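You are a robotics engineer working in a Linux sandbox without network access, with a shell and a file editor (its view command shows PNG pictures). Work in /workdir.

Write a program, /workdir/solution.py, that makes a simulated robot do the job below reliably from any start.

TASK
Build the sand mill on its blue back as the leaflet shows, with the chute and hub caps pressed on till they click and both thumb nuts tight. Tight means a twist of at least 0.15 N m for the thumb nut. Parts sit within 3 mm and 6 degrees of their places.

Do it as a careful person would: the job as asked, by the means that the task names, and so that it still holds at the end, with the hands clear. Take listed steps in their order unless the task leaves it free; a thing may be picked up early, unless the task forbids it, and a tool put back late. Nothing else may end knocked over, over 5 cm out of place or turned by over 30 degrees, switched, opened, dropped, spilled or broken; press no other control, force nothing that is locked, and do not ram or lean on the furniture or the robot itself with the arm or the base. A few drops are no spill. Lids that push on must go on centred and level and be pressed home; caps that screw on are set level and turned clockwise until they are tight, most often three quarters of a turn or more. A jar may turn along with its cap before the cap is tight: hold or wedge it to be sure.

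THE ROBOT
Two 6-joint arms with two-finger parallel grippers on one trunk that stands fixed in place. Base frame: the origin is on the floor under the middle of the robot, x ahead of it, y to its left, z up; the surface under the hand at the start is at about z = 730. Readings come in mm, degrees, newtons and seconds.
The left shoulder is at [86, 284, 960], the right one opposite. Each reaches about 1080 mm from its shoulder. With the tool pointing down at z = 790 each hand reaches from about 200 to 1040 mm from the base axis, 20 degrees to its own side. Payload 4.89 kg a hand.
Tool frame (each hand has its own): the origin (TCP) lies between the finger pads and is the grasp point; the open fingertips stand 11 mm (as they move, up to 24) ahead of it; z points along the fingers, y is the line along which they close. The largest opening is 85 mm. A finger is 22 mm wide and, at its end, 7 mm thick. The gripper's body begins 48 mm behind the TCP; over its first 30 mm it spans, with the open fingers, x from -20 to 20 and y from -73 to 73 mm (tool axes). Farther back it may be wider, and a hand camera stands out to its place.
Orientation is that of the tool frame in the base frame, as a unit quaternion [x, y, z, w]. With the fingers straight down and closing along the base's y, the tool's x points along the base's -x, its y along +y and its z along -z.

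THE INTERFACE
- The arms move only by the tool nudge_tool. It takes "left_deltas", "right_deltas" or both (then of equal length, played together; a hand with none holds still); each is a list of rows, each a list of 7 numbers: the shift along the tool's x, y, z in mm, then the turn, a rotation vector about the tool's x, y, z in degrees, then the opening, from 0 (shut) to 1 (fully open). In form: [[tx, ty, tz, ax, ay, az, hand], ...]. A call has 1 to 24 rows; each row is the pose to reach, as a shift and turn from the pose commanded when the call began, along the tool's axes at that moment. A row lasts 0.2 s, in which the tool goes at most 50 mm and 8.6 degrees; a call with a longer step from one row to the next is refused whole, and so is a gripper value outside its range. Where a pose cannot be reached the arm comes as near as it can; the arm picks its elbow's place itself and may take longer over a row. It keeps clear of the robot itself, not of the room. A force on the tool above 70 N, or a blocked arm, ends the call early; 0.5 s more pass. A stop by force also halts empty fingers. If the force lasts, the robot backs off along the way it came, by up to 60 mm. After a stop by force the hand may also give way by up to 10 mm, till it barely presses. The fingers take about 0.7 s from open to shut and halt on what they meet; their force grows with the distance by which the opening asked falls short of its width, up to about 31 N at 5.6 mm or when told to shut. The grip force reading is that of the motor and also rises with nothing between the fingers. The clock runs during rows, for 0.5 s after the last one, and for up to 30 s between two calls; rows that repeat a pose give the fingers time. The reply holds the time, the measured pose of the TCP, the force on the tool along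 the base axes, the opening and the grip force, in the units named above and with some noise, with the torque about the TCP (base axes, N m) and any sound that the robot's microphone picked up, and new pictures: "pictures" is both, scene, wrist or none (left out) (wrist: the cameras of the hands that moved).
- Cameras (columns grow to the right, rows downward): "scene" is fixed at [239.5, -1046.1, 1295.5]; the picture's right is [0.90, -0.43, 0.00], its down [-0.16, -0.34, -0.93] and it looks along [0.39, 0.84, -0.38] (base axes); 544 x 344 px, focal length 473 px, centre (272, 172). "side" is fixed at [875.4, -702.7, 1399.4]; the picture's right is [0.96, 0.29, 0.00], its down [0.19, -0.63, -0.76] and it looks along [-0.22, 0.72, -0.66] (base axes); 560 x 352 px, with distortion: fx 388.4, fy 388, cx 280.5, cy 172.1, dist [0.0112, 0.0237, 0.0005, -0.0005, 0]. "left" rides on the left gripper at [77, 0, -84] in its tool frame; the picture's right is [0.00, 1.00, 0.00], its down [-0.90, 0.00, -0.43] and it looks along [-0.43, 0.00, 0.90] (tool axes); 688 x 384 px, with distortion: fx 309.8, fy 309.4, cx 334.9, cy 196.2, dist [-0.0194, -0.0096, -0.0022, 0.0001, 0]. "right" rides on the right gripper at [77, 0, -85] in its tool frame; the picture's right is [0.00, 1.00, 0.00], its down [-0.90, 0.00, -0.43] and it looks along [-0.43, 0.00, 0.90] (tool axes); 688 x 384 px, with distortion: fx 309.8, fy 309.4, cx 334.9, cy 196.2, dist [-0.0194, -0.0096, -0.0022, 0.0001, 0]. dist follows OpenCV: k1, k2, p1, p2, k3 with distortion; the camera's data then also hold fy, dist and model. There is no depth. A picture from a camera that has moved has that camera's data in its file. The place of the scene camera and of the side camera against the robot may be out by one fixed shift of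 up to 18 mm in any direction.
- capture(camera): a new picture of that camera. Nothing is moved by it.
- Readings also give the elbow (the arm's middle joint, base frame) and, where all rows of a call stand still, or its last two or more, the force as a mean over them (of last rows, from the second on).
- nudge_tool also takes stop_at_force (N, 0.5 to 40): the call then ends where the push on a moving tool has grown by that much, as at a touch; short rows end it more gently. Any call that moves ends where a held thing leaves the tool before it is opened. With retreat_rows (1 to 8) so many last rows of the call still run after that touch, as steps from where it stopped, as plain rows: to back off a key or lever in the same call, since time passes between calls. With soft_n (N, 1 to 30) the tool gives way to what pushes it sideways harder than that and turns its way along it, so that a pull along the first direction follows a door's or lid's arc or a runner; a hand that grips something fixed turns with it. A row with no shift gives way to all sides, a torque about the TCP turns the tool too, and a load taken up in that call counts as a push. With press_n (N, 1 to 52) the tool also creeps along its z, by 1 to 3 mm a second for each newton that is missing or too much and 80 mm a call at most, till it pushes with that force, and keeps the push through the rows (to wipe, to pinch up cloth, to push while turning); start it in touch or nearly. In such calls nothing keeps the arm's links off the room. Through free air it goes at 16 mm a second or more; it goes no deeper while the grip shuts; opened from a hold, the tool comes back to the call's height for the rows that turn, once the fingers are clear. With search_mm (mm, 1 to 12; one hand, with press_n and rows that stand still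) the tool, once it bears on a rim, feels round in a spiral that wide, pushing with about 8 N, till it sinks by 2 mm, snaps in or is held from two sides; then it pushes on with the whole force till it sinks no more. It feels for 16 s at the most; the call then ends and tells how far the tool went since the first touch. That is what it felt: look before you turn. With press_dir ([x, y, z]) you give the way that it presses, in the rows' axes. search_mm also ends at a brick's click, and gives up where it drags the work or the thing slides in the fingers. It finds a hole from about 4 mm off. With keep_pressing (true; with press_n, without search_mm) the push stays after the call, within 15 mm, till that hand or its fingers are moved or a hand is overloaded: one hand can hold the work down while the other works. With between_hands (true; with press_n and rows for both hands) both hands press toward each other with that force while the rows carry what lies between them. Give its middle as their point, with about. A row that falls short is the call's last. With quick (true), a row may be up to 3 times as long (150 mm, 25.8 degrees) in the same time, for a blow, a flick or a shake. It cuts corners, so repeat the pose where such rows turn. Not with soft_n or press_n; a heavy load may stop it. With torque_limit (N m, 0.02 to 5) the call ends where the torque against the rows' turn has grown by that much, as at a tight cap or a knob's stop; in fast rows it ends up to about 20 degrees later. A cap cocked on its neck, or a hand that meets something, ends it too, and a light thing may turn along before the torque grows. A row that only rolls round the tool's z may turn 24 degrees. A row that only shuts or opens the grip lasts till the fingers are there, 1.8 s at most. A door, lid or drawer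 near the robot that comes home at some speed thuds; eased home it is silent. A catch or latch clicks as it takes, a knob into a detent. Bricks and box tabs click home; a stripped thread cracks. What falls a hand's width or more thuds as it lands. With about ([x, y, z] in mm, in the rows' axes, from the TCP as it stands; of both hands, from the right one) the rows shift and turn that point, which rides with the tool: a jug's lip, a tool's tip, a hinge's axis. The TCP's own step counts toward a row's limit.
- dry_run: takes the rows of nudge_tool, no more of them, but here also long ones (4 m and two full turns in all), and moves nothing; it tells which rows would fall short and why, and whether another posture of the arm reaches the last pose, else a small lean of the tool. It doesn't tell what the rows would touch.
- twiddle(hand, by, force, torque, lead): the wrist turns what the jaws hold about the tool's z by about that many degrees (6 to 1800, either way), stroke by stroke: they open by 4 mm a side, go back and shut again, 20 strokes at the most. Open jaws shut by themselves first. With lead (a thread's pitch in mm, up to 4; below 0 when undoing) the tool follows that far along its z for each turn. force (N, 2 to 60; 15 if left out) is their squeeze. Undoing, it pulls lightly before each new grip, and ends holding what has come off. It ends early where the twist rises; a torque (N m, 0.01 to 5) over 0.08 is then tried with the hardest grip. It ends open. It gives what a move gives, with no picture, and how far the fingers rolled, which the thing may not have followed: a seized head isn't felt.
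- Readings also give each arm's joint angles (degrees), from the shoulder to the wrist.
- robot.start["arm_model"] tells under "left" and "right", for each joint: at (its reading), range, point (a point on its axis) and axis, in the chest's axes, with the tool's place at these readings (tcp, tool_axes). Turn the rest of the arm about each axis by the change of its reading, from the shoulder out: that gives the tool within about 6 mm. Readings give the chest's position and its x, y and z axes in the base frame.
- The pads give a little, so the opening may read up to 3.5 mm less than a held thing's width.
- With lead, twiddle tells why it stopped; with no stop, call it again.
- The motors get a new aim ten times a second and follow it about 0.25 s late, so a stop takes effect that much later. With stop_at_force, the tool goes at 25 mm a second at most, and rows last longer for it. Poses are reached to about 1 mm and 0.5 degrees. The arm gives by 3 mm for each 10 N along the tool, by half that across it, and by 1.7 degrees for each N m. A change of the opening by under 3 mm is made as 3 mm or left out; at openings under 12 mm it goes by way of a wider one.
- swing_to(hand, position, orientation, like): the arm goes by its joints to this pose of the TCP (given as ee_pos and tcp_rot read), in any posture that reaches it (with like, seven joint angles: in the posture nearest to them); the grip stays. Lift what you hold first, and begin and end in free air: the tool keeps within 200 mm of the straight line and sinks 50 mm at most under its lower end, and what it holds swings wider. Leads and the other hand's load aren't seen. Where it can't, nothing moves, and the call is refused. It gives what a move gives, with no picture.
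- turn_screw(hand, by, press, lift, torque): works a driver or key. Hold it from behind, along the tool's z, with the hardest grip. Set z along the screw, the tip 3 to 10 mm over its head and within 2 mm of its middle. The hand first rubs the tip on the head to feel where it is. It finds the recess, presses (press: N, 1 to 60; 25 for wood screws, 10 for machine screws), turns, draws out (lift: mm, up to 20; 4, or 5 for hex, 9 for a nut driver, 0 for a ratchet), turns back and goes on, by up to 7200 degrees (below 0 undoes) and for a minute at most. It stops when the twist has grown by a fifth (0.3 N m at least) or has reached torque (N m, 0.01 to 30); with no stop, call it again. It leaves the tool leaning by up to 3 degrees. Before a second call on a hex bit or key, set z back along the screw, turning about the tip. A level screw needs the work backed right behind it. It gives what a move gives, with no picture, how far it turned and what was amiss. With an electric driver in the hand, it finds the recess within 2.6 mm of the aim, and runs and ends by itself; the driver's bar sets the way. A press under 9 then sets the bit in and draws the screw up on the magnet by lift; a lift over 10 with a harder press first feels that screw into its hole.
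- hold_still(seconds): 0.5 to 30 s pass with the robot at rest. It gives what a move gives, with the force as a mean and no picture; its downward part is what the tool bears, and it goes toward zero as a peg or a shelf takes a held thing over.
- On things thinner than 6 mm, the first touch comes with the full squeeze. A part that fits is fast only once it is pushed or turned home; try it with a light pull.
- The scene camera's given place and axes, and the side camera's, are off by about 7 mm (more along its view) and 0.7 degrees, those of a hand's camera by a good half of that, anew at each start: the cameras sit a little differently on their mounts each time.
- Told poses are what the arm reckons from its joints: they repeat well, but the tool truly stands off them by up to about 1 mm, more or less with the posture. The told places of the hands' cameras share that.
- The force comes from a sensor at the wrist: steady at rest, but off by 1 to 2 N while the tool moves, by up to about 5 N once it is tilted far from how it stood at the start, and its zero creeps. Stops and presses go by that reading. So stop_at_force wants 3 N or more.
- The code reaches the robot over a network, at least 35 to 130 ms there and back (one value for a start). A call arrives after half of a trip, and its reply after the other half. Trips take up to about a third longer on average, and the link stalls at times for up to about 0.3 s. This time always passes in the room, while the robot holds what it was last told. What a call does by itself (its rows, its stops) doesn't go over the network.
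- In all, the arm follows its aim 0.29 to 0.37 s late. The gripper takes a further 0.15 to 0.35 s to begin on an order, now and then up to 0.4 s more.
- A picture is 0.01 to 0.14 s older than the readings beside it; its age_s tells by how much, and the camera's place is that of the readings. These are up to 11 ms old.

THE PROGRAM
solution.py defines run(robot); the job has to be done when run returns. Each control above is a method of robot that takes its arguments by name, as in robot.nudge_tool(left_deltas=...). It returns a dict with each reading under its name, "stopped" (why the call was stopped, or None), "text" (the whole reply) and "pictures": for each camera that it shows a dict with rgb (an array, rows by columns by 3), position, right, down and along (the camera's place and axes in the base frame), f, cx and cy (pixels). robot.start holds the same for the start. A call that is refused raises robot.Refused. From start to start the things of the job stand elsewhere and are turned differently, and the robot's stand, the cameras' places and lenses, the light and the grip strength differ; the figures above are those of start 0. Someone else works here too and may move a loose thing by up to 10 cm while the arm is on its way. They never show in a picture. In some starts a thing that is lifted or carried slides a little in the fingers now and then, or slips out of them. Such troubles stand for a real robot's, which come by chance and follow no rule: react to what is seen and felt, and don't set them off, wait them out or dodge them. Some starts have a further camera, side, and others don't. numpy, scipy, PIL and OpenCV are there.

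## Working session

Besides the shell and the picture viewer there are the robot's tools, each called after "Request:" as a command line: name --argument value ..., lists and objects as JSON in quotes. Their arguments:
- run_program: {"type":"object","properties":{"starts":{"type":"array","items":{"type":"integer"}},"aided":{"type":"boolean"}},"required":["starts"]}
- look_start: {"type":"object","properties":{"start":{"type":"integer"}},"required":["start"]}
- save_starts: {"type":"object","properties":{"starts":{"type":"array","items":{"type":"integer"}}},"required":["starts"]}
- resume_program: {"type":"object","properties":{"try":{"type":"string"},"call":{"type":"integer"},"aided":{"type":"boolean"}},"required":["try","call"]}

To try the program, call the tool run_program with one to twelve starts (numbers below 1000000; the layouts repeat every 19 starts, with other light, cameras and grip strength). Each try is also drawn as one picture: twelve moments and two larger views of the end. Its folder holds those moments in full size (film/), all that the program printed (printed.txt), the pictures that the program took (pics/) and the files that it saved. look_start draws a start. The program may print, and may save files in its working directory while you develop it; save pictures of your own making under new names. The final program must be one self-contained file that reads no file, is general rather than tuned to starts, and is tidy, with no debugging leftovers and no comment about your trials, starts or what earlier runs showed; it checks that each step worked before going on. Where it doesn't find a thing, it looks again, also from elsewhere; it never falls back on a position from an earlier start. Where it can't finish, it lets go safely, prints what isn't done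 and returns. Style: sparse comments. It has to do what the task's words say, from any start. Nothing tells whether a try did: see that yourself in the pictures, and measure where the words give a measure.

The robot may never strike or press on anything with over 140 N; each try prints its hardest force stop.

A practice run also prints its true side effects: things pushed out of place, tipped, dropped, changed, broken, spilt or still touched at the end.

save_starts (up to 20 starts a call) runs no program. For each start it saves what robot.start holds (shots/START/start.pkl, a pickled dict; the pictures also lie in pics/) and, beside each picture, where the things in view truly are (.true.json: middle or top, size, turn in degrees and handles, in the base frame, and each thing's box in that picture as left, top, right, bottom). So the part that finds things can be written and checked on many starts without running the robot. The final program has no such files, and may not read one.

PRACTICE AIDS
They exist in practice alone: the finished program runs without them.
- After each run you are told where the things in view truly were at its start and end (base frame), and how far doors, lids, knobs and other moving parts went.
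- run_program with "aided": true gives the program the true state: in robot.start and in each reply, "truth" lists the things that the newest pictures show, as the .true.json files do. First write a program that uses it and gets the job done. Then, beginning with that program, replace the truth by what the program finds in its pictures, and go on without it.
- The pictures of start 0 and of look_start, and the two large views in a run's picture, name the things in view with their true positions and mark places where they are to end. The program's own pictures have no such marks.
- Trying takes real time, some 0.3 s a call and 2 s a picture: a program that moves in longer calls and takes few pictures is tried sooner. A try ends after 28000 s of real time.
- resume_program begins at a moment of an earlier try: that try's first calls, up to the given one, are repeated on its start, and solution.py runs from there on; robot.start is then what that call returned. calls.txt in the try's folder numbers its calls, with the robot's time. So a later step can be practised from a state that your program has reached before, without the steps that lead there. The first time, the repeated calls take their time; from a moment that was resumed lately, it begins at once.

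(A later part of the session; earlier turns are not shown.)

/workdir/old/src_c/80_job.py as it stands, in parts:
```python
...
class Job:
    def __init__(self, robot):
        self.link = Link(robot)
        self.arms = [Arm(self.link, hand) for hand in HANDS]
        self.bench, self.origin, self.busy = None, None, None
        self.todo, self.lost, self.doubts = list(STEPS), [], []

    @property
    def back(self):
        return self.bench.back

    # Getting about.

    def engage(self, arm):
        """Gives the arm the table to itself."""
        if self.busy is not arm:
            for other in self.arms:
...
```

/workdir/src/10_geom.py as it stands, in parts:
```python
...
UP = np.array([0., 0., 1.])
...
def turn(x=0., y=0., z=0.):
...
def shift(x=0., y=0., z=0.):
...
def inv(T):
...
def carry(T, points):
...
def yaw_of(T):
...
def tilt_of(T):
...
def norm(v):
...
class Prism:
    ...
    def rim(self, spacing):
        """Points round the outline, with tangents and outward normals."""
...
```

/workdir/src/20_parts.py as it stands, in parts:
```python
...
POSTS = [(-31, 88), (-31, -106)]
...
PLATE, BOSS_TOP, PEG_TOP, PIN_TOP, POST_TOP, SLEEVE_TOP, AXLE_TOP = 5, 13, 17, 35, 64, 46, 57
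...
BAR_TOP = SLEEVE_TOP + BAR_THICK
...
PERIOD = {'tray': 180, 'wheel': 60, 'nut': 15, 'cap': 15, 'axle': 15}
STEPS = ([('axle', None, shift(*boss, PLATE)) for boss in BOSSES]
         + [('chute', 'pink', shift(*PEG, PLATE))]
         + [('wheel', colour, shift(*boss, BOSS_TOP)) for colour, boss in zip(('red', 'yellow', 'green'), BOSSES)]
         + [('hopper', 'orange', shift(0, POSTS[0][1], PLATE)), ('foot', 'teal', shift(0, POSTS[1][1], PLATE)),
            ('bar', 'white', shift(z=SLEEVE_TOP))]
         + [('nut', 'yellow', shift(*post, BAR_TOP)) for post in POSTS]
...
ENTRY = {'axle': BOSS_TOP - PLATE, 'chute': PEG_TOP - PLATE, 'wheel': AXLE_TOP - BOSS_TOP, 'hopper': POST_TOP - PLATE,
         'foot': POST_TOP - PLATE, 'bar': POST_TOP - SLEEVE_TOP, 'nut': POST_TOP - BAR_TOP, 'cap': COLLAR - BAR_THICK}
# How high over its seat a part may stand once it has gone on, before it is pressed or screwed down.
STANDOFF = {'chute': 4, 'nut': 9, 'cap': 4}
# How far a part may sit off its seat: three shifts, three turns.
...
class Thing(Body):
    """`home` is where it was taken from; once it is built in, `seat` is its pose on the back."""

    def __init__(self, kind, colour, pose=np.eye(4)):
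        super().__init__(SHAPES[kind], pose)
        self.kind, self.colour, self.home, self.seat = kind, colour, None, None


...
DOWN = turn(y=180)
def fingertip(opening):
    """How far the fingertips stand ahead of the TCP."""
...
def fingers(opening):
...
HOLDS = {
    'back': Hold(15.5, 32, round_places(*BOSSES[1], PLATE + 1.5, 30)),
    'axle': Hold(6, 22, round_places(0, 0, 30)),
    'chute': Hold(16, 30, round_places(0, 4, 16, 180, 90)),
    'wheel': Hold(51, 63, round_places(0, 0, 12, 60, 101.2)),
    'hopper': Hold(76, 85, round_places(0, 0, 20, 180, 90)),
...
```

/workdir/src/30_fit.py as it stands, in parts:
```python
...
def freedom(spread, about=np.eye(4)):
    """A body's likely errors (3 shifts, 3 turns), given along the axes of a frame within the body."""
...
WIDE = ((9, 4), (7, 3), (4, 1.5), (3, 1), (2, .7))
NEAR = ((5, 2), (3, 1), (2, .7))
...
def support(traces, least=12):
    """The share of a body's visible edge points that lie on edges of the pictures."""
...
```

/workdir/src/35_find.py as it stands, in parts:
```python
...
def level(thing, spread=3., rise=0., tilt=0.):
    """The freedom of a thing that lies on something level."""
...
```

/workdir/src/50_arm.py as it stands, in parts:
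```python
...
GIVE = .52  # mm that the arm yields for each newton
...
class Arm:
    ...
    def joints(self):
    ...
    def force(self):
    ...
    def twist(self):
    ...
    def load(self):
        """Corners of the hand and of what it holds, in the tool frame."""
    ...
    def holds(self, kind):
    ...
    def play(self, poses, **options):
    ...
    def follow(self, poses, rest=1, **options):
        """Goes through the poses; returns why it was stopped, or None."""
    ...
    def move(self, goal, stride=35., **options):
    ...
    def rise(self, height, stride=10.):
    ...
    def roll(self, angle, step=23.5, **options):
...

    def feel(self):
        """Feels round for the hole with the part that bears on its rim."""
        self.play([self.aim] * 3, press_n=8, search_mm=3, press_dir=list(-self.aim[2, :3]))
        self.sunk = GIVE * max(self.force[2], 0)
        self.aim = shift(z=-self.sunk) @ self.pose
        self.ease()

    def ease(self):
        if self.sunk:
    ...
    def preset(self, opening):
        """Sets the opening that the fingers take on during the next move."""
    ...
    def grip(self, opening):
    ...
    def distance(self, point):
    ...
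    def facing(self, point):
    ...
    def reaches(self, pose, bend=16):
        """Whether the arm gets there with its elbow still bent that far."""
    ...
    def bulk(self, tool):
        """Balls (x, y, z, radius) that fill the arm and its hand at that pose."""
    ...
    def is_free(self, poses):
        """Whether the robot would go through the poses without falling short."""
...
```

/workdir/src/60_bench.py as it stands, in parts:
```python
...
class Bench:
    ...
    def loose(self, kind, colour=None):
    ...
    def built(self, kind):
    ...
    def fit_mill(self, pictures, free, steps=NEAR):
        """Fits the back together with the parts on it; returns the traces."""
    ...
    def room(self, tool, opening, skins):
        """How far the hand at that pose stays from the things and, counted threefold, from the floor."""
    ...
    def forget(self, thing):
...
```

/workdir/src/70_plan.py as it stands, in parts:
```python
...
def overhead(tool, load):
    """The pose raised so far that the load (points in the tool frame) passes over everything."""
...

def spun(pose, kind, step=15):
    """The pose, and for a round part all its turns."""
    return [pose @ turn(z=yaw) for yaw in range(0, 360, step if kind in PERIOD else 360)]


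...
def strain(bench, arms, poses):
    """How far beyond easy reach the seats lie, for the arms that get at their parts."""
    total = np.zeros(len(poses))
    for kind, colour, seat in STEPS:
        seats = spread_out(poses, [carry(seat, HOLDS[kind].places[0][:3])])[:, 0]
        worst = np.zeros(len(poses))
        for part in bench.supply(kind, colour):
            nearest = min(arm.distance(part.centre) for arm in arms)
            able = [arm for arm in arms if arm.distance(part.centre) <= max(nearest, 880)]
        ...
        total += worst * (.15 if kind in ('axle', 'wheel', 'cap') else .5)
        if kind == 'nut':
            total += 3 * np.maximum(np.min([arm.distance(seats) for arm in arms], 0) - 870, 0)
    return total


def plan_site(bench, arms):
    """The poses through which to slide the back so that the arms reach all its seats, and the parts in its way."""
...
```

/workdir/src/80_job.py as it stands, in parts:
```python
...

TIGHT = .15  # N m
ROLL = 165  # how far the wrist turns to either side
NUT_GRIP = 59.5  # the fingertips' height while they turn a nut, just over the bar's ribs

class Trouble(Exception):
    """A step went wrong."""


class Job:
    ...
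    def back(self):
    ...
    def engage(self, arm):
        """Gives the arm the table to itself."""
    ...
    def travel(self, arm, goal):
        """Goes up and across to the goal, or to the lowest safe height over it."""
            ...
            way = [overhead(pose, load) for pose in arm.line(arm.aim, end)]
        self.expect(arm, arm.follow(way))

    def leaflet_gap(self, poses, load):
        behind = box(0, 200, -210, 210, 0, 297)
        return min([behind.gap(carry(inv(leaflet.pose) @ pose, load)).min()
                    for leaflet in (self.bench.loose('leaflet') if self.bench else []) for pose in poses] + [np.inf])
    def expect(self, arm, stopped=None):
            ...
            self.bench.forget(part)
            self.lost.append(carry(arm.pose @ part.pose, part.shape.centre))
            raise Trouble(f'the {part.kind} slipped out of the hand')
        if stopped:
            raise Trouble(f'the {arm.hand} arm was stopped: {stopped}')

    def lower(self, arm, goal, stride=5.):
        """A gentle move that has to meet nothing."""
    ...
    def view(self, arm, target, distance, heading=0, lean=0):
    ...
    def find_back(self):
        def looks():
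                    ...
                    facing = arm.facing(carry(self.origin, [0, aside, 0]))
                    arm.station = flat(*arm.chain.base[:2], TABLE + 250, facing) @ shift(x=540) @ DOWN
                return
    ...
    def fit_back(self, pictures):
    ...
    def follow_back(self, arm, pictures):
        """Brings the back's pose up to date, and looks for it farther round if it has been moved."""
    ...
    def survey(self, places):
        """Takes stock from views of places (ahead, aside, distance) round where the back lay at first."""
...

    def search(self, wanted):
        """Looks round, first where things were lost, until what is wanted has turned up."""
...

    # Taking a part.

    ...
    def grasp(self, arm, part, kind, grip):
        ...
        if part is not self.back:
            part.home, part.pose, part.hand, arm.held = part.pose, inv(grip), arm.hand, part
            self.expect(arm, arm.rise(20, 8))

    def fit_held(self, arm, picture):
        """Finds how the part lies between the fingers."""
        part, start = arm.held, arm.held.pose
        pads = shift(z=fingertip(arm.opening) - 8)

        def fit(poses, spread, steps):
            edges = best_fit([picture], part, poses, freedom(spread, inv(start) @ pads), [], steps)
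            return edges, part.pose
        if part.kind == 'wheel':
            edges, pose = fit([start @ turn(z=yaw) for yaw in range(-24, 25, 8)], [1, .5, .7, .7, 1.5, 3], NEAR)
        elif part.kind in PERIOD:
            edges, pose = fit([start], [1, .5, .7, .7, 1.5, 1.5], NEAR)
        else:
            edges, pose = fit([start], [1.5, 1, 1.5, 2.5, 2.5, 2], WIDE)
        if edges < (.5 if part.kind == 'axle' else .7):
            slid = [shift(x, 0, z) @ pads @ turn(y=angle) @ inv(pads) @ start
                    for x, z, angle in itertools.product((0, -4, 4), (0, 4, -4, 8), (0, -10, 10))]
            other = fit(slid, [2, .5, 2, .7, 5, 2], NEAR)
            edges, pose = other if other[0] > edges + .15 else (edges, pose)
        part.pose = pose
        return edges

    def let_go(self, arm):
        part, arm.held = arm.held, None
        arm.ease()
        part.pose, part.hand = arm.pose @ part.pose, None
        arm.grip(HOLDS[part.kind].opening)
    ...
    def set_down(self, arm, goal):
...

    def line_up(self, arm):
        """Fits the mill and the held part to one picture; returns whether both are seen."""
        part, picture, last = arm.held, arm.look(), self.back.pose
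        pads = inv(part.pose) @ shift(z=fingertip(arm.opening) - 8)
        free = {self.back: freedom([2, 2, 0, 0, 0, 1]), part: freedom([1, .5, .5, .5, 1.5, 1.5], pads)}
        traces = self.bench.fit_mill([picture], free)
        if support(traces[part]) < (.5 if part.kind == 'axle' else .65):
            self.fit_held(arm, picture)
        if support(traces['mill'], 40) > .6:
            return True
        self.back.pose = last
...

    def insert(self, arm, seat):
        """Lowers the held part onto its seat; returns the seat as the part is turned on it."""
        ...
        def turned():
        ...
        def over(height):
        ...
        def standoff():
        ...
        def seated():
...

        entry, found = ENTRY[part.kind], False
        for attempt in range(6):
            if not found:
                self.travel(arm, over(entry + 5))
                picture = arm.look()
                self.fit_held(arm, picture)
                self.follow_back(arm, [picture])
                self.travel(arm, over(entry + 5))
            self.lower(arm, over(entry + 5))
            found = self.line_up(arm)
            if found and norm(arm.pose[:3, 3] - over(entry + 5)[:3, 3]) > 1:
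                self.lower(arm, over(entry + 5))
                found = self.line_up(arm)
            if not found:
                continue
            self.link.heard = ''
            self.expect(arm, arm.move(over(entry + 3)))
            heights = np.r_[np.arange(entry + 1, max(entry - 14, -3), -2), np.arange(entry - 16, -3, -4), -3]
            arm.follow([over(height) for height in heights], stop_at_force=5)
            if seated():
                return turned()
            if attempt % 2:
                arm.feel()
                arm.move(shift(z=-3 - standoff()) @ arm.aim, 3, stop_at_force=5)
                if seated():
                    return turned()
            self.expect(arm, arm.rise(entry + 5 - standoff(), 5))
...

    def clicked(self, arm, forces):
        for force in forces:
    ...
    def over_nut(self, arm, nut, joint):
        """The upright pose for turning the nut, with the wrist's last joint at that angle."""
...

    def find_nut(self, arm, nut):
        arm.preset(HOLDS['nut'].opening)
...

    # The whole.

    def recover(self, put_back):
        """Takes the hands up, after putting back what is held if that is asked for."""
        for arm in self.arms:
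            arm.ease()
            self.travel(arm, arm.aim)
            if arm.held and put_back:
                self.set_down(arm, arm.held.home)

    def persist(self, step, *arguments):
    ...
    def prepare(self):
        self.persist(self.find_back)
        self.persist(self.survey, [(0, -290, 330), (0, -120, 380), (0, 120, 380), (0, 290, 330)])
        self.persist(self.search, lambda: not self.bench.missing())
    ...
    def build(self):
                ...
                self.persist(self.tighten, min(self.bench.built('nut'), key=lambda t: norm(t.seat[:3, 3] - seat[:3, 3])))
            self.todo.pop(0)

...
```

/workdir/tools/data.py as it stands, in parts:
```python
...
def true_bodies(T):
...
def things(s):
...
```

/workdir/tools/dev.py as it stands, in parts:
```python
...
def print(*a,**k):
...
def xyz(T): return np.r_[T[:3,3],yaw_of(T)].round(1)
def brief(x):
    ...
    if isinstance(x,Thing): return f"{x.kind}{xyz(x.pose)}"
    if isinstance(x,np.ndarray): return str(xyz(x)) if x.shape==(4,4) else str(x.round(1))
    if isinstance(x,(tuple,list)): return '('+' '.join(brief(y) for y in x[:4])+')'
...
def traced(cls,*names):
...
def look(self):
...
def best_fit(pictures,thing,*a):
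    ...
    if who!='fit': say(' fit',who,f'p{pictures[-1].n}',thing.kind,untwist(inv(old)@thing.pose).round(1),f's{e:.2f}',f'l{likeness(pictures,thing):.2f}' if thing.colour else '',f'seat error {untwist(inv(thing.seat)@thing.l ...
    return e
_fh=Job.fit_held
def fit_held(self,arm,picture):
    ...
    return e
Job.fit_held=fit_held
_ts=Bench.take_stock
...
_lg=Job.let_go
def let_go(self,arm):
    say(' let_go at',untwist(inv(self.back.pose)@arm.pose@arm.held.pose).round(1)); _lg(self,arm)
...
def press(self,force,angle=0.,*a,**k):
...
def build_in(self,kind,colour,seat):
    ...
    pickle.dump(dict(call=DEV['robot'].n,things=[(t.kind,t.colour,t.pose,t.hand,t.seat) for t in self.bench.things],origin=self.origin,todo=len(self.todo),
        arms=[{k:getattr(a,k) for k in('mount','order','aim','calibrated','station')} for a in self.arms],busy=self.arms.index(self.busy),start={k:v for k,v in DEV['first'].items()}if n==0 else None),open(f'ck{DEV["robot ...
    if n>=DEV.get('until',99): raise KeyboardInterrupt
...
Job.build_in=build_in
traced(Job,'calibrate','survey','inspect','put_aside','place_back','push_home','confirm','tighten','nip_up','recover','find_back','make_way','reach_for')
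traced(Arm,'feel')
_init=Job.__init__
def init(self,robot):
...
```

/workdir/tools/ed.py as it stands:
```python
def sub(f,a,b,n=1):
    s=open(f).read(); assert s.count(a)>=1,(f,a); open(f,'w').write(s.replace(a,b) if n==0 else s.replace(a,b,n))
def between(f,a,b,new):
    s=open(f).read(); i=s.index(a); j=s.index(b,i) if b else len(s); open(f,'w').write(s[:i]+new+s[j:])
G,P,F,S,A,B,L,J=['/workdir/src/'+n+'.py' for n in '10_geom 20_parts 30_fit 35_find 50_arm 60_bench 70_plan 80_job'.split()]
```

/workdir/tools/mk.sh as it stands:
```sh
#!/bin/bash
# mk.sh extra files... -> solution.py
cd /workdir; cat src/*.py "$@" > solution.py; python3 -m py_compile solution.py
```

```bash
cd /workdir && mkdir -p old/src_d && cp src/* old/src_d/ && cat > /tmp/ed2.py <<'E'
exec(open('/workdir/tools/ed.py').read())
# parts
sub(P,"STANDOFF = {'chute': 4, 'nut': 9, 'cap': 4}","STANDOFF = {'axle': 5, 'chute': 4, 'nut': 9, 'cap': 4}")
# plan
sub(L,'''def spun(pose''','''def plan_rest(bench, arm, nut, busy):
    """Poses in which the shut fingertips bear on the nut, clear of the other arm's bulk; the best first."""
    top, skins, found = carry(nut.pose, nut.shape.high * UP), bench.skins(nut), []
    tips = [(x, y, fingertip(0)) for x in (-11, 11) for y in (-7.5, 7.5)]
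    for lean, aside, heading in itertools.product((15, 30, 45, 60), range(-75, 76, 25), (0, 90, -90, 150, -150)):
        tool = turn(z=arm.facing(top) + aside) @ turn(y=-lean) @ turn(z=heading) @ DOWN
        corners = carry(tool, tips)
        tool[:3, 3] = top - corners[corners[:, 2] < corners[:, 2].min() + 1].mean(0)
        if arm.reaches(tool) and arm.reaches(overhead(tool, arm.load)) and bench.room(tool, 0, skins) > 4:
            balls = arm.bulk(tool)
            gap = (norm(balls[:, None, :3] - busy[:, :3]) - balls[:, 3:] - busy[:, 3]).min()
            if gap > 25:
                found.append((lean / 10 + abs(heading) / 200 - min(gap, 80) / 5, tool))
    return [tool for _, tool in sorted(found, key=lambda f: f[0])]


def spun(pose''')
sub(L,'''            total += 3 * np.maximum(np.min([arm.distance(seats) for arm in arms], 0) - 870, 0)
    return total''','''            nuts.append([arm.distance(seats) for arm in arms])
    nuts = np.array(nuts)
    turning, holding = 3 * np.maximum(nuts - 870, 0), np.clip(nuts[::-1, ::-1] - 1020, 0, 150) / 2
    return total + (turning + holding).min(1).sum(0)''')
sub(L,"    total = np.zeros(len(poses))\n","    total, nuts = np.zeros(len(poses)), []\n")
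sub(L,'''"""How far beyond easy reach the seats lie, for the arms that get at their parts."""''','''"""How far beyond easy reach the seats lie, for the arms that get at their parts; a nut takes both arms."""''')
# arm
sub(A,'''    def feel(self):
        """Feels round for the hole with the part that bears on its rim."""
        self.play([self.aim] * 3, press_n=8, search_mm=3, press_dir=list(-self.aim[2, :3]))
        self.sunk = GIVE * max(self.force[2], 0)
        self.aim = shift(z=-self.sunk) @ self.pose
        self.ease()

''','')
# job
sub(J,"shift(x=540) @ DOWN","shift(x=400) @ DOWN")
sub(J,'''        self.expect(arm, arm.follow(way))

    def leaflet_gap''','''        self.expect(arm, arm.follow(way))
        if norm(arm.pose[:3, 3] - end[:3, 3]) > 10:
            raise Trouble(f'the {arm.hand} arm fell short')

    def leaflet_gap''')
sub(J,'''            self.lost.append(carry(arm.pose @ part.pose, part.shape.centre))
''','''            self.lost.append(carry(arm.pose @ part.pose, part.shape.centre))
            for socket in self.bench.loose('socket') * (part.kind == 'axle'):
                if norm(socket.pose[:2, 3] - part.home[:2, 3]) < 5:
                    self.bench.forget(socket)
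                    self.bench.things.append(Thing('stand', None, socket.pose))
''')
between(J,'''    def search(self, wanted):''','''    # Taking a part.''','''    def tray_place(self, side):
        """Where the tray on that side lies, ahead and aside."""
        places = [carry(inv(self.origin), tray.centre)[:2] for tray in self.bench.loose('tray')]
        return next((place for place in places if place[1] * side > 0), (0, 290 * side))

    def search(self, wanted):
        """Looks round, first where things were lost, until what is wanted has turned up."""
        while self.lost and not wanted():
            ahead, aside, _ = carry(inv(self.origin), self.lost.pop())
            aside = np.clip(aside, self.tray_place(-1)[1] - 70, self.tray_place(1)[1] + 70)
            self.survey([(ahead, aside, distance) for distance in (340, 250)])
        self.lost = []
        sides = (1, -1) if self.busy is self.arms[0] else (-1, 1)
        for places, side in itertools.product(SEARCH, sides):
            if wanted():
                return
            ahead, aside = self.tray_place(side)
            self.survey([(ahead + farther, aside + side * out, distance) for farther, out, distance in places])

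''')
sub(J,'''

class Trouble(''','''# Rounds of views to search from: ahead of a tray's middle, outward of it, and the distance.
SEARCH = (((-40, 30, 320), (0, -170, 380)), ((-90, 50, 240), (60, 50, 250)),
          ((140, 40, 380), (-60, -160, 250), (40, -160, 280)))


class Trouble(''')
sub(J,"[(0, -290, 330), (0, -120, 380), (0, 120, 380), (0, 290, 330)]","[(-45, -290, 330), (0, -120, 380), (0, 120, 380), (-25, 290, 330)]")
# held axle
sub(J,'''            part.home, part.pose, part.hand, arm.held = part.pose, inv(grip), arm.hand, part
''','''            part.home, part.hand, arm.held = part.pose, arm.hand, part
            part.pose = part.grip = inv(grip)
''')
sub(P,'''    """`home` is where it was taken from; once it is built in, `seat` is its pose on the back."""''','''    """`home` is where it was taken from, `grip` its likely pose in the hand, `seat` its pose on the back."""''')
sub(P,"self.kind, self.colour, self.home, self.seat = kind, colour, None, None","self.kind, self.colour = kind, colour\n        self.home = self.grip = self.seat = None")
between(J,'''    def fit_held(self, arm, picture):''','''    def let_go(''','''    def fit_held(self, arm, picture):
        """Finds how the part lies between the fingers."""
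        part, start = arm.held, arm.held.grip
        pads = shift(z=fingertip(arm.opening) - 8)

        def fit(poses, spread, steps):
            edges = best_fit([picture], part, poses, freedom(spread, inv(start) @ pads), [], steps)
            return edges, part.pose
        if part.kind == 'wheel':
            edges, pose = fit([start @ turn(z=yaw) for yaw in range(-24, 25, 8)], [1, .5, .7, .7, 1.5, 3], NEAR)
        elif part.kind in PERIOD:
            edges, pose = fit([start], [1, .5, .7, .7, 1.5, 1.5], NEAR)
        else:
            edges, pose = fit([start], [1.5, 1, 1.5, 2.5, 2.5, 2], WIDE)
        if edges < (.55 if part.kind == 'axle' else .7):
            slid = [shift(x, 0, z) @ pads @ turn(y=angle) @ inv(pads) @ start
                    for x, z, angle in itertools.product((0, -4, 4), (0, 4, -4, 8), (0, -10, 10))]
            other = fit(slid, [2, .5, 2, .7, 5, 2], NEAR)
            if other[0] > edges + .15:
                edges, pose = other
                part.grip = pose
        part.pose = pose
        if part.kind != 'axle':
            part.grip = pose

''')
between(J,'''    def line_up(self, arm):''','''    def insert(''','''    def line_up(self, arm):
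        """Fits the held part and the mill to one picture; returns whether the mill is seen."""
        picture, last = arm.look(), self.back.pose
        self.fit_held(arm, picture)
        if support(self.bench.fit_mill([picture], {self.back: freedom([2, 2, 0, 0, 0, 1])})['mill'], 40) > .6:
            return True
        self.back.pose = last
        return self.fit_back([picture]) > .65

''')
between(J,'''        entry, found = ENTRY''','''    def clicked(''','''        entry, found = ENTRY[part.kind], False
        for ahead, aside in TRIES:
            if not found:
                self.travel(arm, over(entry + 5))
                picture = arm.look()
                self.fit_held(arm, picture)
                self.follow_back(arm, [picture])
                self.travel(arm, over(entry + 5))
            self.lower(arm, over(entry + 5))
            found = self.line_up(arm)
            if found and norm(arm.pose[:3, 3] - over(entry + 5)[:3, 3]) > 1:
                self.lower(arm, over(entry + 5))
                found = self.line_up(arm)
            if not found:
                continue
            self.link.heard = ''
            offset = shift(*carry(turn(z=yaw_of(arm.aim @ DOWN)), [ahead, aside, 0]))
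            self.expect(arm, arm.move(offset @ over(entry + 3)))
            heights = np.r_[np.arange(entry + 1, max(entry - 14, -3), -2), np.arange(entry - 16, -3, -4), -3]
            arm.follow([offset @ over(height) for height in heights], stop_at_force=5)
            if seated():
                return turned()
            self.expect(arm, arm.rise(entry + 5 - standoff(), 5))
        raise Trouble(f'the {part.kind} did not go onto its seat')

''')
sub(J,'''# Rounds of views''','''# Offsets with which to try a seat; the camera tells least along its view.
TRIES = ((0, 0), (0, 0), (1.1, 0), (-1.1, 0), (0, 1), (0, -1), (2.2, 0), (-2.2, 0))
# Rounds of views''')
# nuts
between(J,'''    def find_nut(self''','''    # The whole.''','''    def turners(self, nut):
        """The arms that can turn the nut, the one at work first."""
        able = [arm for arm in self.arms if arm.distance(nut.centre) < 905]
        if not able:
            raise Trouble('the nut is out of reach')
        return sorted(able, key=lambda arm: arm is not self.busy)

    def find_nut(self, arm, nut, joint):
        self.engage(arm)
        arm.preset(HOLDS['nut'].opening)
        self.travel(arm, self.over_nut(arm, nut, joint))
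        self.follow_back(arm, [arm.look()])
        self.travel(arm, self.over_nut(arm, nut, joint))
        self.lower(arm, shift(z=18) @ self.over_nut(arm, nut, joint))
        self.bench.fit_mill([arm.look()], {self.back: level(self.back, 1)})
        nut.seat = shift(z=nut.local[2, 3] - nut.seat[2, 3]) @ nut.seat

    def grip_nut(self, arm, nut, joint):
        self.lower(arm, self.over_nut(arm, nut, joint), 4)
        arm.grip(0)
        if not arm.holds('nut'):
            arm.grip(HOLDS['nut'].opening)
            raise Trouble('the nut was not gripped')

    def run_down(self, nut):
        """Spins the nut down its post, stroke by stroke, until it meets the bar."""
        arm = self.turners(nut)[0]
        self.find_nut(arm, nut, -ROLL)
        free_run = 360 * (nut.seat[2, 3] - BAR_TOP - 1.6)
        for _ in range(12):
            self.grip_nut(arm, nut, -ROLL)
            snug = arm.press(8, 2 * ROLL, 23.5 if free_run > 250 else 8, rest=1, torque_limit=.09)
            free_run -= arm.joints[-1] + ROLL
            arm.ease()
            arm.grip(HOLDS['nut'].opening)
            if snug:
                self.find_nut(arm, nut, arm.joints[-1])
                if nut.seat[2, 3] < BAR_TOP + 1.5:
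                    self.bench.seat(self.bench.built('bar')[0], shift(z=SLEEVE_TOP))
                    return
                self.lower(arm, self.over_nut(arm, nut, arm.joints[-1]), 4)
            self.expect(arm, arm.roll(-ROLL - arm.joints[-1]))
        raise Trouble('the nut did not run down')

    def plan_hold(self, nut):
        """An arm and its wrist's angle for tightening the nut, and poses for the other to hold the mill down."""
        other = next(t for t in self.bench.built('nut') if t is not nut)
        for arm in sorted(self.turners(nut), key=lambda arm: arm.distance(nut.centre) - arm.distance(other.centre)):
            helper = self.arms[arm is self.arms[0]]
            joint = min(range(-ROLL, ROLL - 90, 15), key=lambda joint: self.over_nut(
                arm, nut, joint + 30)[:3, 0] @ (other.centre - nut.centre))
            busy = np.vstack([arm.bulk(self.over_nut(arm, nut, joint + more)) for more in (0, 45, 90)])
            rests = plan_rest(self.bench, helper, other, busy)
            if rests:
                return arm, joint, helper, rests
        return self.turners(nut)[0], -ROLL, None, []

    def hold_down(self, arm, tool):
        """Presses on the mill with the shut fingertips and goes on pressing; returns whether that could be done."""
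        if not arm.is_free([overhead(tool, arm.load), tool]):
            return False
        arm.preset(0)
        self.travel(arm, tool)
        self.lower(arm, shift(z=8) @ tool)
        arm.move(shift(z=-6) @ tool, 2, stop_at_force=4)
        arm.press(10, keep_pressing=True)
        return True

    def nip_up(self, arm, force):
        """Turns on in small steps for as long as the twist grows; returns the greatest twist."""
        zero, twists, last = arm.twist, [0], min(arm.joints[-1] + 90, ROLL)
        while arm.joints[-1] < last and twists[-1] < FIRM and (len(twists) < 3 or twists[-1] > twists[-3] + .02):
            arm.press(force, np.clip((FIRM - twists[-1]) / .012, 6, 15), 4, rest=2)
            twists.append(arm.twist - zero)
        arm.ease()
        return max(twists)

    def tighten(self, nut):
        twists = []
        for attempt in range(3):
            arm, joint, helper, rests = self.plan_hold(nut)
            self.find_nut(arm, nut, joint + 5 * attempt)
            shifted = plan_hold_shift = None
            self.grip_nut(arm, nut, joint + 5 * attempt)
            held = any(self.hold_down(helper, tool) for tool in self.plan_hold(nut)[3][:12])
            twists.append(self.nip_up(arm, 5 if held else 15))
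            arm.grip(HOLDS['nut'].opening)
            if held:
                self.travel(helper, helper.station)
                helper.sunk = 0.
            self.expect(arm, arm.rise(25))
            if twists[-1] > TIGHT + (.06 if held else .03):
                return
        if max(twists) < TIGHT:
            raise Trouble('the nut did not get tight')
        self.doubts.append(f'a nut took a twist of only {max(twists):.2f} N m')

''')
sub(J,'''            shifted = plan_hold_shift = None
''','')
sub(J,'''            held = any(self.hold_down(helper, tool) for tool in self.plan_hold(nut)[3][:12])
''','''            held = any(self.hold_down(helper, self.back.pose @ rest) for rest in rests[:12])
''')
sub(J,"return arm, joint, helper, rests","return arm, joint, helper, [inv(self.back.pose) @ rest for rest in rests]")
sub(J,'''and poses for the other to hold the mill down."""''','''the other arm, and its poses for holding the mill."""''')
sub(J,"TIGHT = .15  # N m\n","TIGHT, FIRM = .15, .27  # N m: the least twist for a nut, and the one aimed for\n")
between(J,'''            if kind == 'nut':
                self.persist(self.tighten''','''            self.todo.pop(0)''','''            if kind == 'nut':
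                nuts = self.bench.built('nut')
                self.persist(self.run_down, min(nuts, key=lambda nut: norm(nut.seat[:3, 3] - seat[:3, 3])))
                for nut in nuts * (len(nuts) == len(POSTS)):
                    self.persist(self.tighten, nut)
''')
D='/workdir/tools/dev.py'
sub(D,"'tighten','nip_up',","'tighten','nip_up','run_down','hold_down','plan_hold',")
sub(D,"traced(Arm,'feel')\n","")
sub(D,"    if isinstance(x,np.ndarray): return str(xyz(x)) if x.shape==(4,4) else str(x.round(1))","    if isinstance(x,np.ndarray): return str(xyz(x)) if x.shape==(4,4) else str(x.round(1)) if x.size<8 else ''")
sub(D,"    return e\nJob.fit_held=fit_held","Job.fit_held=fit_held")
E
python3 /tmp/ed2.py && tools/mk.sh && cat > /tmp/t.py <<'E'
exec(open('/workdir/tools/data.py').read())
import time
# helper plans for all layouts, from true poses
for s in range(19):
    class R: start=pickle.load(open(f'/workdir/shots/{s}/start.pkl','rb'))
    job=Job(R); B=true_bodies(things(s)); back=Thing('back','blue',[b for b in B if b.kind=='back'][0].pose)
    bench=job.bench=Bench(back)
    col={'chute':'pink','hopper':'orange','foot':'teal','bar':'white','nut':'yellow','cap':'purple','axle':None}
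    bench.things+=[Thing(b.kind,col.get(b.kind,b.label),b.pose) for b in B if b.kind!='back']
    here=np.r_[back.pose[:2,3],yaw_of(back.pose)]; st=strain(bench,job.arms,here[None])[0]
    bench.things=[back]
    for k,c,seat in STEPS[:12]:
        t=Thing(k,c); bench.things.append(t); bench.seat(t,seat)
    out=[]; t0=time.time()
    for nut in bench.built('nut'):
        try:
            arm,joint,helper,rests=job.plan_hold(nut)
            out.append(f"{arm.hand[0]} j{joint} d{[int(a.distance(nut.centre)) for a in job.arms]} n{len(rests)}"+(f" lean{tilt_of(back.pose@rests[0]@DOWN):.0f}" if rests else ''))
        except Trouble as e: out.append(f'far {[int(a.distance(nut.centre)) for a in job.arms]}')
    print(s,f'strain {st:.0f}',*out,f'{time.time()-t0:.1f}s',sep=' | ')
E
python3 /tmp/t.py
```

```text
0 | strain 91 | l j-165 d[846, 951] n0 | l j-165 d[667, 800] n0 | 1.8s
1 | strain 48 | l j-165 d[649, 795] n0 | l j-165 d[841, 907] n0 | 1.5s
2 | strain 0 | l j-165 d[696, 773] n0 | l j-165 d[881, 800] n0 | 2.0s
3 | strain 75 | l j-165 d[513, 1016] n0 | l j-165 d[647, 1210] n0 | 0.8s
4 | strain 321 | l j-165 d[763, 819] n0 | far [956, 941] | 1.2s
5 | strain 196 | l j-165 d[796, 779] n0 | l j-165 d[900, 973] n0 | 2.0s
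6 | strain 133 | l j-165 d[742, 783] n0 | l j-165 d[879, 970] n0 | 1.7s
7 | strain 875 | l j-165 d[834, 920] n0 | far [1001, 1101] | 0.6s
8 | strain 829 | l j-165 d[838, 920] n0 | far [985, 1111] | 0.2s
9 | strain 18 | l j-165 d[695, 765] n0 | l j-165 d[888, 871] n0 | 1.8s
10 | strain 62 | l j-165 d[834, 905] n0 | l j-165 d[885, 769] n0 | 1.4s
11 | strain 0 | r j-165 d[908, 848] n0 | l j-165 d[718, 795] n0 | 1.5s
12 | strain 898 | l j-165 d[840, 911] n0 | far [1034, 1037] | 0.9s
13 | strain 718 | far [944, 990] | r j-165 d[1014, 891] n0 | 0.4s
14 | strain 308 | l j-165 d[847, 747] n0 | far [968, 940] | 1.3s
15 | strain 183 | far [968, 913] | l j-165 d[788, 872] n0 | 1.3s
16 | strain 386 | far [940, 987] | l j-165 d[746, 874] n0 | 1.3s
17 | strain 554 | l j-165 d[795, 860] n0 | far [979, 1016] | 1.4s
18 | strain 115 | l j-165 d[852, 961] n0 | l j-165 d[750, 768] n0 | 1.6s
```

```bash
cd /workdir && cat > /tmp/ed3.py <<'E'
exec(open('/workdir/tools/ed.py').read())
sub(L,"    tips = [(x, y,","    skins = skins[norm(skins - top) > 20]\n    tips = [(x, y,")
E
python3 /tmp/ed3.py; python3 /tmp/t.py
```

```text
0 | strain 91 | l j-165 d[846, 951] n107 lean30 | l j-15 d[667, 800] n19 lean45 | 1.8s
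1 | strain 48 | l j-30 d[649, 795] n52 lean30 | l j-165 d[841, 907] n75 lean30 | 1.7s
2 | strain 0 | l j-60 d[696, 773] n79 lean15 | r j-150 d[881, 800] n135 lean15 | 1.7s
3 | strain 75 | l j-165 d[513, 1016] n0 | l j-165 d[647, 1210] n47 lean30 | 1.0s
4 | strain 321 | l j-30 d[763, 819] n40 lean30 | far [956, 941] | 0.8s
5 | strain 196 | r j-45 d[796, 779] n59 lean30 | l j-165 d[900, 973] n128 lean30 | 2.0s
6 | strain 133 | r j-30 d[742, 783] n47 lean30 | l j-165 d[879, 970] n128 lean30 | 1.7s
7 | strain 875 | l j-165 d[834, 920] n0 | far [1001, 1101] | 0.6s
8 | strain 829 | l j-165 d[838, 920] n0 | far [985, 1111] | 0.2s
9 | strain 18 | l j-30 d[695, 765] n55 lean30 | r j-165 d[888, 871] n130 lean30 | 1.6s
10 | strain 62 | l j-120 d[834, 905] n117 lean15 | r j-90 d[885, 769] n99 lean15 | 1.6s
11 | strain 0 | r j-150 d[908, 848] n134 lean15 | l j-60 d[718, 795] n75 lean15 | 1.7s
12 | strain 898 | l j-30 d[840, 911] n6 lean45 | far [1034, 1037] | 1.0s
13 | strain 718 | far [944, 990] | r j-105 d[1014, 891] n99 lean15 | 0.7s
14 | strain 308 | r j-30 d[847, 747] n25 lean30 | far [968, 940] | 0.9s
15 | strain 183 | far [968, 913] | l j-60 d[788, 872] n73 lean15 | 0.9s
16 | strain 386 | far [940, 987] | l j-45 d[746, 874] n26 lean30 | 0.9s
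17 | strain 554 | l j-15 d[795, 860] n11 lean45 | far [979, 1016] | 0.8s
18 | strain 115 | l j-165 d[852, 961] n127 lean30 | r j-45 d[750, 768] n61 lean30 | 1.7s
```

```bash
cd /workdir && cat > /tmp/ed4.py <<'E'
exec(open('/workdir/tools/ed.py').read())
sub(J,'''                self.travel(helper, helper.station)
                helper.sunk = 0.
''','''                helper.ease()
                self.travel(helper, helper.station)
''')
sub(J,'''        for arm in self.arms:
            arm.ease()
            self.travel(arm, arm.aim)
            if arm.held and put_back:
                self.set_down(arm, arm.held.home)
''','''        self.busy = None
        for arm in self.arms:
            arm.ease()
            if not arm.held and not arm.order:
                arm.grip(arm.opening + 12)
            self.travel(arm, arm.aim)
        for arm in self.arms:
            if arm.held:
                self.engage(arm)
                if put_back:
                    self.set_down(arm, arm.held.home)
''')
D='/workdir/tools/dev.py'
sub(D,"busy=self.arms.index(self.busy)","busy=self.arms.index(self.busy or self.arms[0])")
E
python3 /tmp/ed4.py; tools/mk.sh tools/dev.py
```

```text
(no output)
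```

Request:
run_program --starts '[60,70,76,83]' --aided true

```text
start 60: the program ran to its end; ended at 1401 s after 917 calls; force stops 0; side effects: none; picture: runs/019_start60/film.png
truly, at the start (base frame, mm): sand mill back middle [593.0, 550.0, 762.0], turned 148.0 degrees; cross bar middle [762.0, 333.0, 748.0], turned -39.0 degrees; steel axle middle [270.0, 682.0, 760.0], turned -45.0 degrees; red paddle wheel middle [517.0, 691.0, 749.0], turned -43.0 degrees; steel axle middle [305.0, 646.0, 760.0], turned -45.0 degrees; yellow paddle wheel middle [382.0, 829.0, 749.0], turned 83.0 degrees; steel axle middle [341.0, 611.0, 760.0], turned -45.0 degrees; green paddle wheel middle [456.0, 752.0, 749.0], turned -87.0 degrees; sand hopper middle [902.0, 333.0, 754.0], turned -22.0 degrees; mill foot middle [861.0, 266.0, 754.0], turned -39.0 degrees; hub cap middle [397.0, 714.0, 740.0], turned 58.0 degrees; hub cap middle [492.0, 651.0, 740.0], turned 179.0 degrees; hub cap middle [402.0, 554.0, 740.0], turned 81.0 degrees; sand chute middle [850.0, 193.0, 751.0], turned -39.0 degrees; thumb nut middle [615.0, 359.0, 737.0], turned 114.0 degrees; thumb nut middle [813.0, 166.0, 741.0], turned -39.0 degrees
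truly, at the end (base frame, mm): sand mill back middle [573.0, 454.0, 762.0], turned 65.0 degrees; cross bar middle [577.0, 441.0, 781.0], turned 66.0 degrees; red paddle wheel middle [544.0, 480.0, 758.0], turned -25.0 degrees; steel axle middle [544.0, 480.0, 761.0], turned -85.0 degrees; yellow paddle wheel middle [580.0, 435.0, 758.0], turned -55.0 degrees; steel axle middle [580.0, 435.0, 761.0], turned -69.0 degrees; green paddle wheel middle [638.0, 438.0, 758.0], turned -114.0 degrees; sand hopper middle [484.0, 494.0, 755.0], turned 65.0 degrees; mill foot middle [672.0, 409.0, 755.0], turned 66.0 degrees; hub cap middle [397.0, 714.0, 740.0], turned 58.0 degrees; hub cap middle [492.0, 651.0, 740.0], turned 179.0 degrees; hub cap middle [402.0, 554.0, 740.0], turned 81.0 degrees; sand chute middle [527.0, 439.0, 752.0], turned 65.0 degrees; thumb nut middle [614.0, 357.0, 737.0], turned 117.0 degrees; thumb nut middle [480.0, 462.0, 793.0], turned -98.0 degrees; wheel tray middle [390.0, 696.0, 738.0], turned -45.0 degrees
Trying again: the nut did not go onto its seat.
Trying again: the nut did not go onto its seat.
Trying again: the nut did not run down.
Trying again: the nut did not run down.
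Trying again: the nut did not run down.
Trying again: the nut did not run down.
Trying again: the nut did not run down.
Gave up: the nut did not run down. Not done: nut, nut, cap, cap, cap.
END 5 left; t 1401 real 2924

start 70: the program ran to its end; ended at 422 s after 268 calls; force stops 0; side effects: none; picture: runs/019_start70/film.png
truly, at the start (base frame, mm): sand mill back middle [950.0, -39.0, 762.0], turned -7.0 degrees; cross bar middle [868.0, -242.0, 748.0], turned -90.0 degrees; steel axle middle [796.0, 342.0, 760.0], turned -94.0 degrees; red paddle wheel middle [959.0, 198.0, 749.0], turned -88.0 degrees; steel axle middle [793.0, 293.0, 760.0], turned -94.0 degrees; yellow paddle wheel middle [955.0, 288.0, 749.0], turned 160.0 degrees; steel axle middle [789.0, 243.0, 760.0], turned -94.0 degrees; green paddle wheel middle [864.0, 261.0, 749.0], turned 22.0 degrees; sand hopper middle [924.0, -482.0, 750.0], turned -169.0 degrees; mill foot middle [878.0, -360.0, 754.0], turned -90.0 degrees; hub cap middle [809.0, 374.0, 740.0], turned 164.0 degrees; hub cap middle [796.0, 186.0, 740.0], turned -97.0 degrees; hub cap middle [894.0, 145.0, 740.0], turned 78.0 degrees; sand chute middle [815.0, -398.0, 751.0], turned -90.0 degrees; thumb nut middle [770.0, -326.0, 741.0], turned -90.0 degrees; thumb nut middle [770.0, -386.0, 741.0], turned -90.0 degrees
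truly, at the end (base frame, mm): sand mill back middle [784.0, -15.0, 762.0], turned -7.0 degrees; cross bar middle [868.0, -242.0, 748.0], turned -90.0 degrees; red paddle wheel middle [800.0, 21.0, 758.0], turned -127.0 degrees; yellow paddle wheel middle [955.0, 287.0, 749.0], turned 160.0 degrees; steel axle middle [763.0, -24.0, 769.0], turned -111.0 degrees; green paddle wheel middle [864.0, 261.0, 749.0], turned 22.0 degrees; sand hopper middle [924.0, -482.0, 750.0], turned -169.0 degrees; mill foot middle [878.0, -360.0, 754.0], turned -90.0 degrees; hub cap middle [809.0, 374.0, 740.0], turned 164.0 degrees; hub cap middle [796.0, 186.0, 740.0], turned -97.0 degrees; hub cap middle [894.0, 145.0, 740.0], turned 78.0 degrees; sand chute middle [755.0, 25.0, 752.0], turned -7.0 degrees; thumb nut middle [770.0, -326.0, 741.0], turned -90.0 degrees; thumb nut middle [770.0, -386.0, 741.0], turned -90.0 degrees
Trying again: the left arm was stopped: stopped in row 7 (left hand): the force on the tool changed by as much
Trying again: the left arm was stopped: stopped in row 7 (left hand): the force on the tool changed by as much
Trying again: the left arm was stopped: stopped in row 7 (left hand): the force on the tool changed by as much
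Trying again: the left arm was stopped: stopped in row 7 (left hand): the force on the tool changed by as much
Trying again: the left arm was stopped: stopped in row 7 (left hand): the force on the tool changed by as much
Gave up: the left arm was stopped: stopped in row 7 (left hand): the force on the tool changed by as much as w
END 10 left; t 422 real 622

start 76: the program ran to its end; ended at 529 s after 347 calls; force stops 0; side effects: none; picture: runs/019_start76/film.png
truly, at the start (base frame, mm): sand mill back middle [760.0, 83.0, 762.0], turned -91.0 degrees; cross bar middle [748.0, -209.0, 748.0], turned -88.0 degrees; steel axle middle [677.0, 389.0, 760.0], turned -90.0 degrees; red paddle wheel middle [866.0, 279.0, 749.0], turned 28.0 degrees; steel axle middle [677.0, 339.0, 760.0], turned -90.0 degrees; yellow paddle wheel middle [850.0, 390.0, 749.0], turned -73.0 degrees; steel axle middle [677.0, 289.0, 760.0], turned -90.0 degrees; green paddle wheel middle [770.0, 302.0, 749.0], turned -159.0 degrees; sand hopper middle [980.0, -258.0, 750.0], turned -105.0 degrees; mill foot middle [764.0, -327.0, 754.0], turned -88.0 degrees; hub cap middle [770.0, 368.0, 740.0], turned 41.0 degrees; hub cap middle [789.0, 214.0, 740.0], turned 76.0 degrees; hub cap middle [689.0, 257.0, 740.0], turned -56.0 degrees; sand chute middle [702.0, -367.0, 751.0], turned -88.0 degrees; thumb nut middle [699.0, -279.0, 741.0], turned -121.0 degrees; thumb nut middle [657.0, -358.0, 741.0], turned -88.0 degrees
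truly, at the end (base frame, mm): sand mill back middle [724.0, 0.0, 762.0], turned -91.0 degrees; cross bar middle [748.0, -209.0, 748.0], turned -88.0 degrees; steel axle middle [761.0, -13.0, 761.0], turned -121.0 degrees; red paddle wheel middle [866.0, 279.0, 749.0], turned 28.0 degrees; steel axle middle [710.0, 14.0, 761.0], turned -121.0 degrees; yellow paddle wheel middle [850.0, 390.0, 749.0], turned -73.0 degrees; steel axle middle [739.0, 8.0, 738.0], turned 27.0 degrees; green paddle wheel middle [770.0, 302.0, 749.0], turned -159.0 degrees; sand hopper middle [980.0, -258.0, 750.0], turned -105.0 degrees; mill foot middle [764.0, -327.0, 754.0], turned -88.0 degrees; hub cap middle [770.0, 368.0, 740.0], turned 41.0 degrees; hub cap middle [789.0, 214.0, 740.0], turned 76.0 degrees; hub cap middle [689.0, 257.0, 740.0], turned -56.0 degrees; sand chute middle [702.0, -367.0, 751.0], turned -88.0 degrees; thumb nut middle [699.0, -279.0, 741.0], turned -121.0 degrees; thumb nut middle [657.0, -358.0, 741.0], turned -88.0 degrees
Trying again: the axle is not on its seat.
Trying again: the part was not found.
Trying again: the part was not found.
Trying again: the part was not found.
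Trying again: the part was not found.
Trying again: the part was not found.
Gave up: the part was not found. Not done: axle, chute, wheel, wheel, wheel, hopper, foot, bar, nut, nut, cap,
END 13 left; t 529 real 718

start 83: the program ran to its end; ended at 1314 s after 831 calls; force stops 0; side effects: none; picture: runs/019_start83/film.png
truly, at the start (base frame, mm): sand mill back middle [907.0, 136.0, 762.0], turned 101.0 degrees; cross bar middle [864.0, -103.0, 748.0], turned -92.0 degrees; steel axle middle [773.0, 491.0, 760.0], turned -90.0 degrees; red paddle wheel middle [1057.0, 454.0, 745.0], turned -116.0 degrees; steel axle middle [773.0, 441.0, 760.0], turned -90.0 degrees; yellow paddle wheel middle [900.0, 506.0, 749.0], turned 99.0 degrees; steel axle middle [773.0, 391.0, 760.0], turned -90.0 degrees; green paddle wheel middle [908.0, 416.0, 749.0], turned -56.0 degrees; sand hopper middle [949.0, -258.0, 754.0], turned 82.0 degrees; mill foot middle [871.0, -222.0, 754.0], turned -92.0 degrees; hub cap middle [830.0, 390.0, 740.0], turned 119.0 degrees; hub cap middle [888.0, 339.0, 740.0], turned -90.0 degrees; hub cap middle [782.0, 249.0, 736.0], turned 99.0 degrees; sand chute middle [806.0, -257.0, 751.0], turned -92.0 degrees; thumb nut middle [820.0, 19.0, 737.0], turned 10.0 degrees; thumb nut middle [761.0, -244.0, 741.0], turned -92.0 degrees
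truly, at the end (base frame, mm): sand mill back middle [755.0, 99.0, 762.0], turned 10.0 degrees; cross bar middle [864.0, -103.0, 748.0], turned -92.0 degrees; steel axle middle [744.0, 83.0, 761.0], turned -110.0 degrees; red paddle wheel middle [1057.0, 454.0, 745.0], turned -116.0 degrees; steel axle middle [787.0, 157.0, 738.0], turned -96.0 degrees; yellow paddle wheel middle [900.0, 506.0, 749.0], turned 99.0 degrees; steel axle middle [761.0, 139.0, 761.0], turned -109.0 degrees; green paddle wheel middle [908.0, 416.0, 749.0], turned -56.0 degrees; sand hopper middle [949.0, -258.0, 754.0], turned 82.0 degrees; mill foot middle [871.0, -222.0, 754.0], turned -92.0 degrees; hub cap middle [830.0, 390.0, 740.0], turned 119.0 degrees; hub cap middle [888.0, 339.0, 740.0], turned -90.0 degrees; hub cap middle [782.0, 249.0, 736.0], turned 99.0 degrees; sand chute middle [806.0, -257.0, 751.0], turned -92.0 degrees; thumb nut middle [846.0, 465.0, 741.0], turned 36.0 degrees; thumb nut middle [761.0, -244.0, 741.0], turned -92.0 degrees
Trying again: the axle is not on its seat.
Trying again: the part is not where it was seen.
Trying again: the part was not found.
Trying again: the part was not found.
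Trying again: the part was not found.
Trying again: the part was not found.
Gave up: the part was not found. Not done: axle, chute, wheel, wheel, wheel, hopper, foot, bar, nut, nut, cap,
END 13 left; t 1314 real 1743
```

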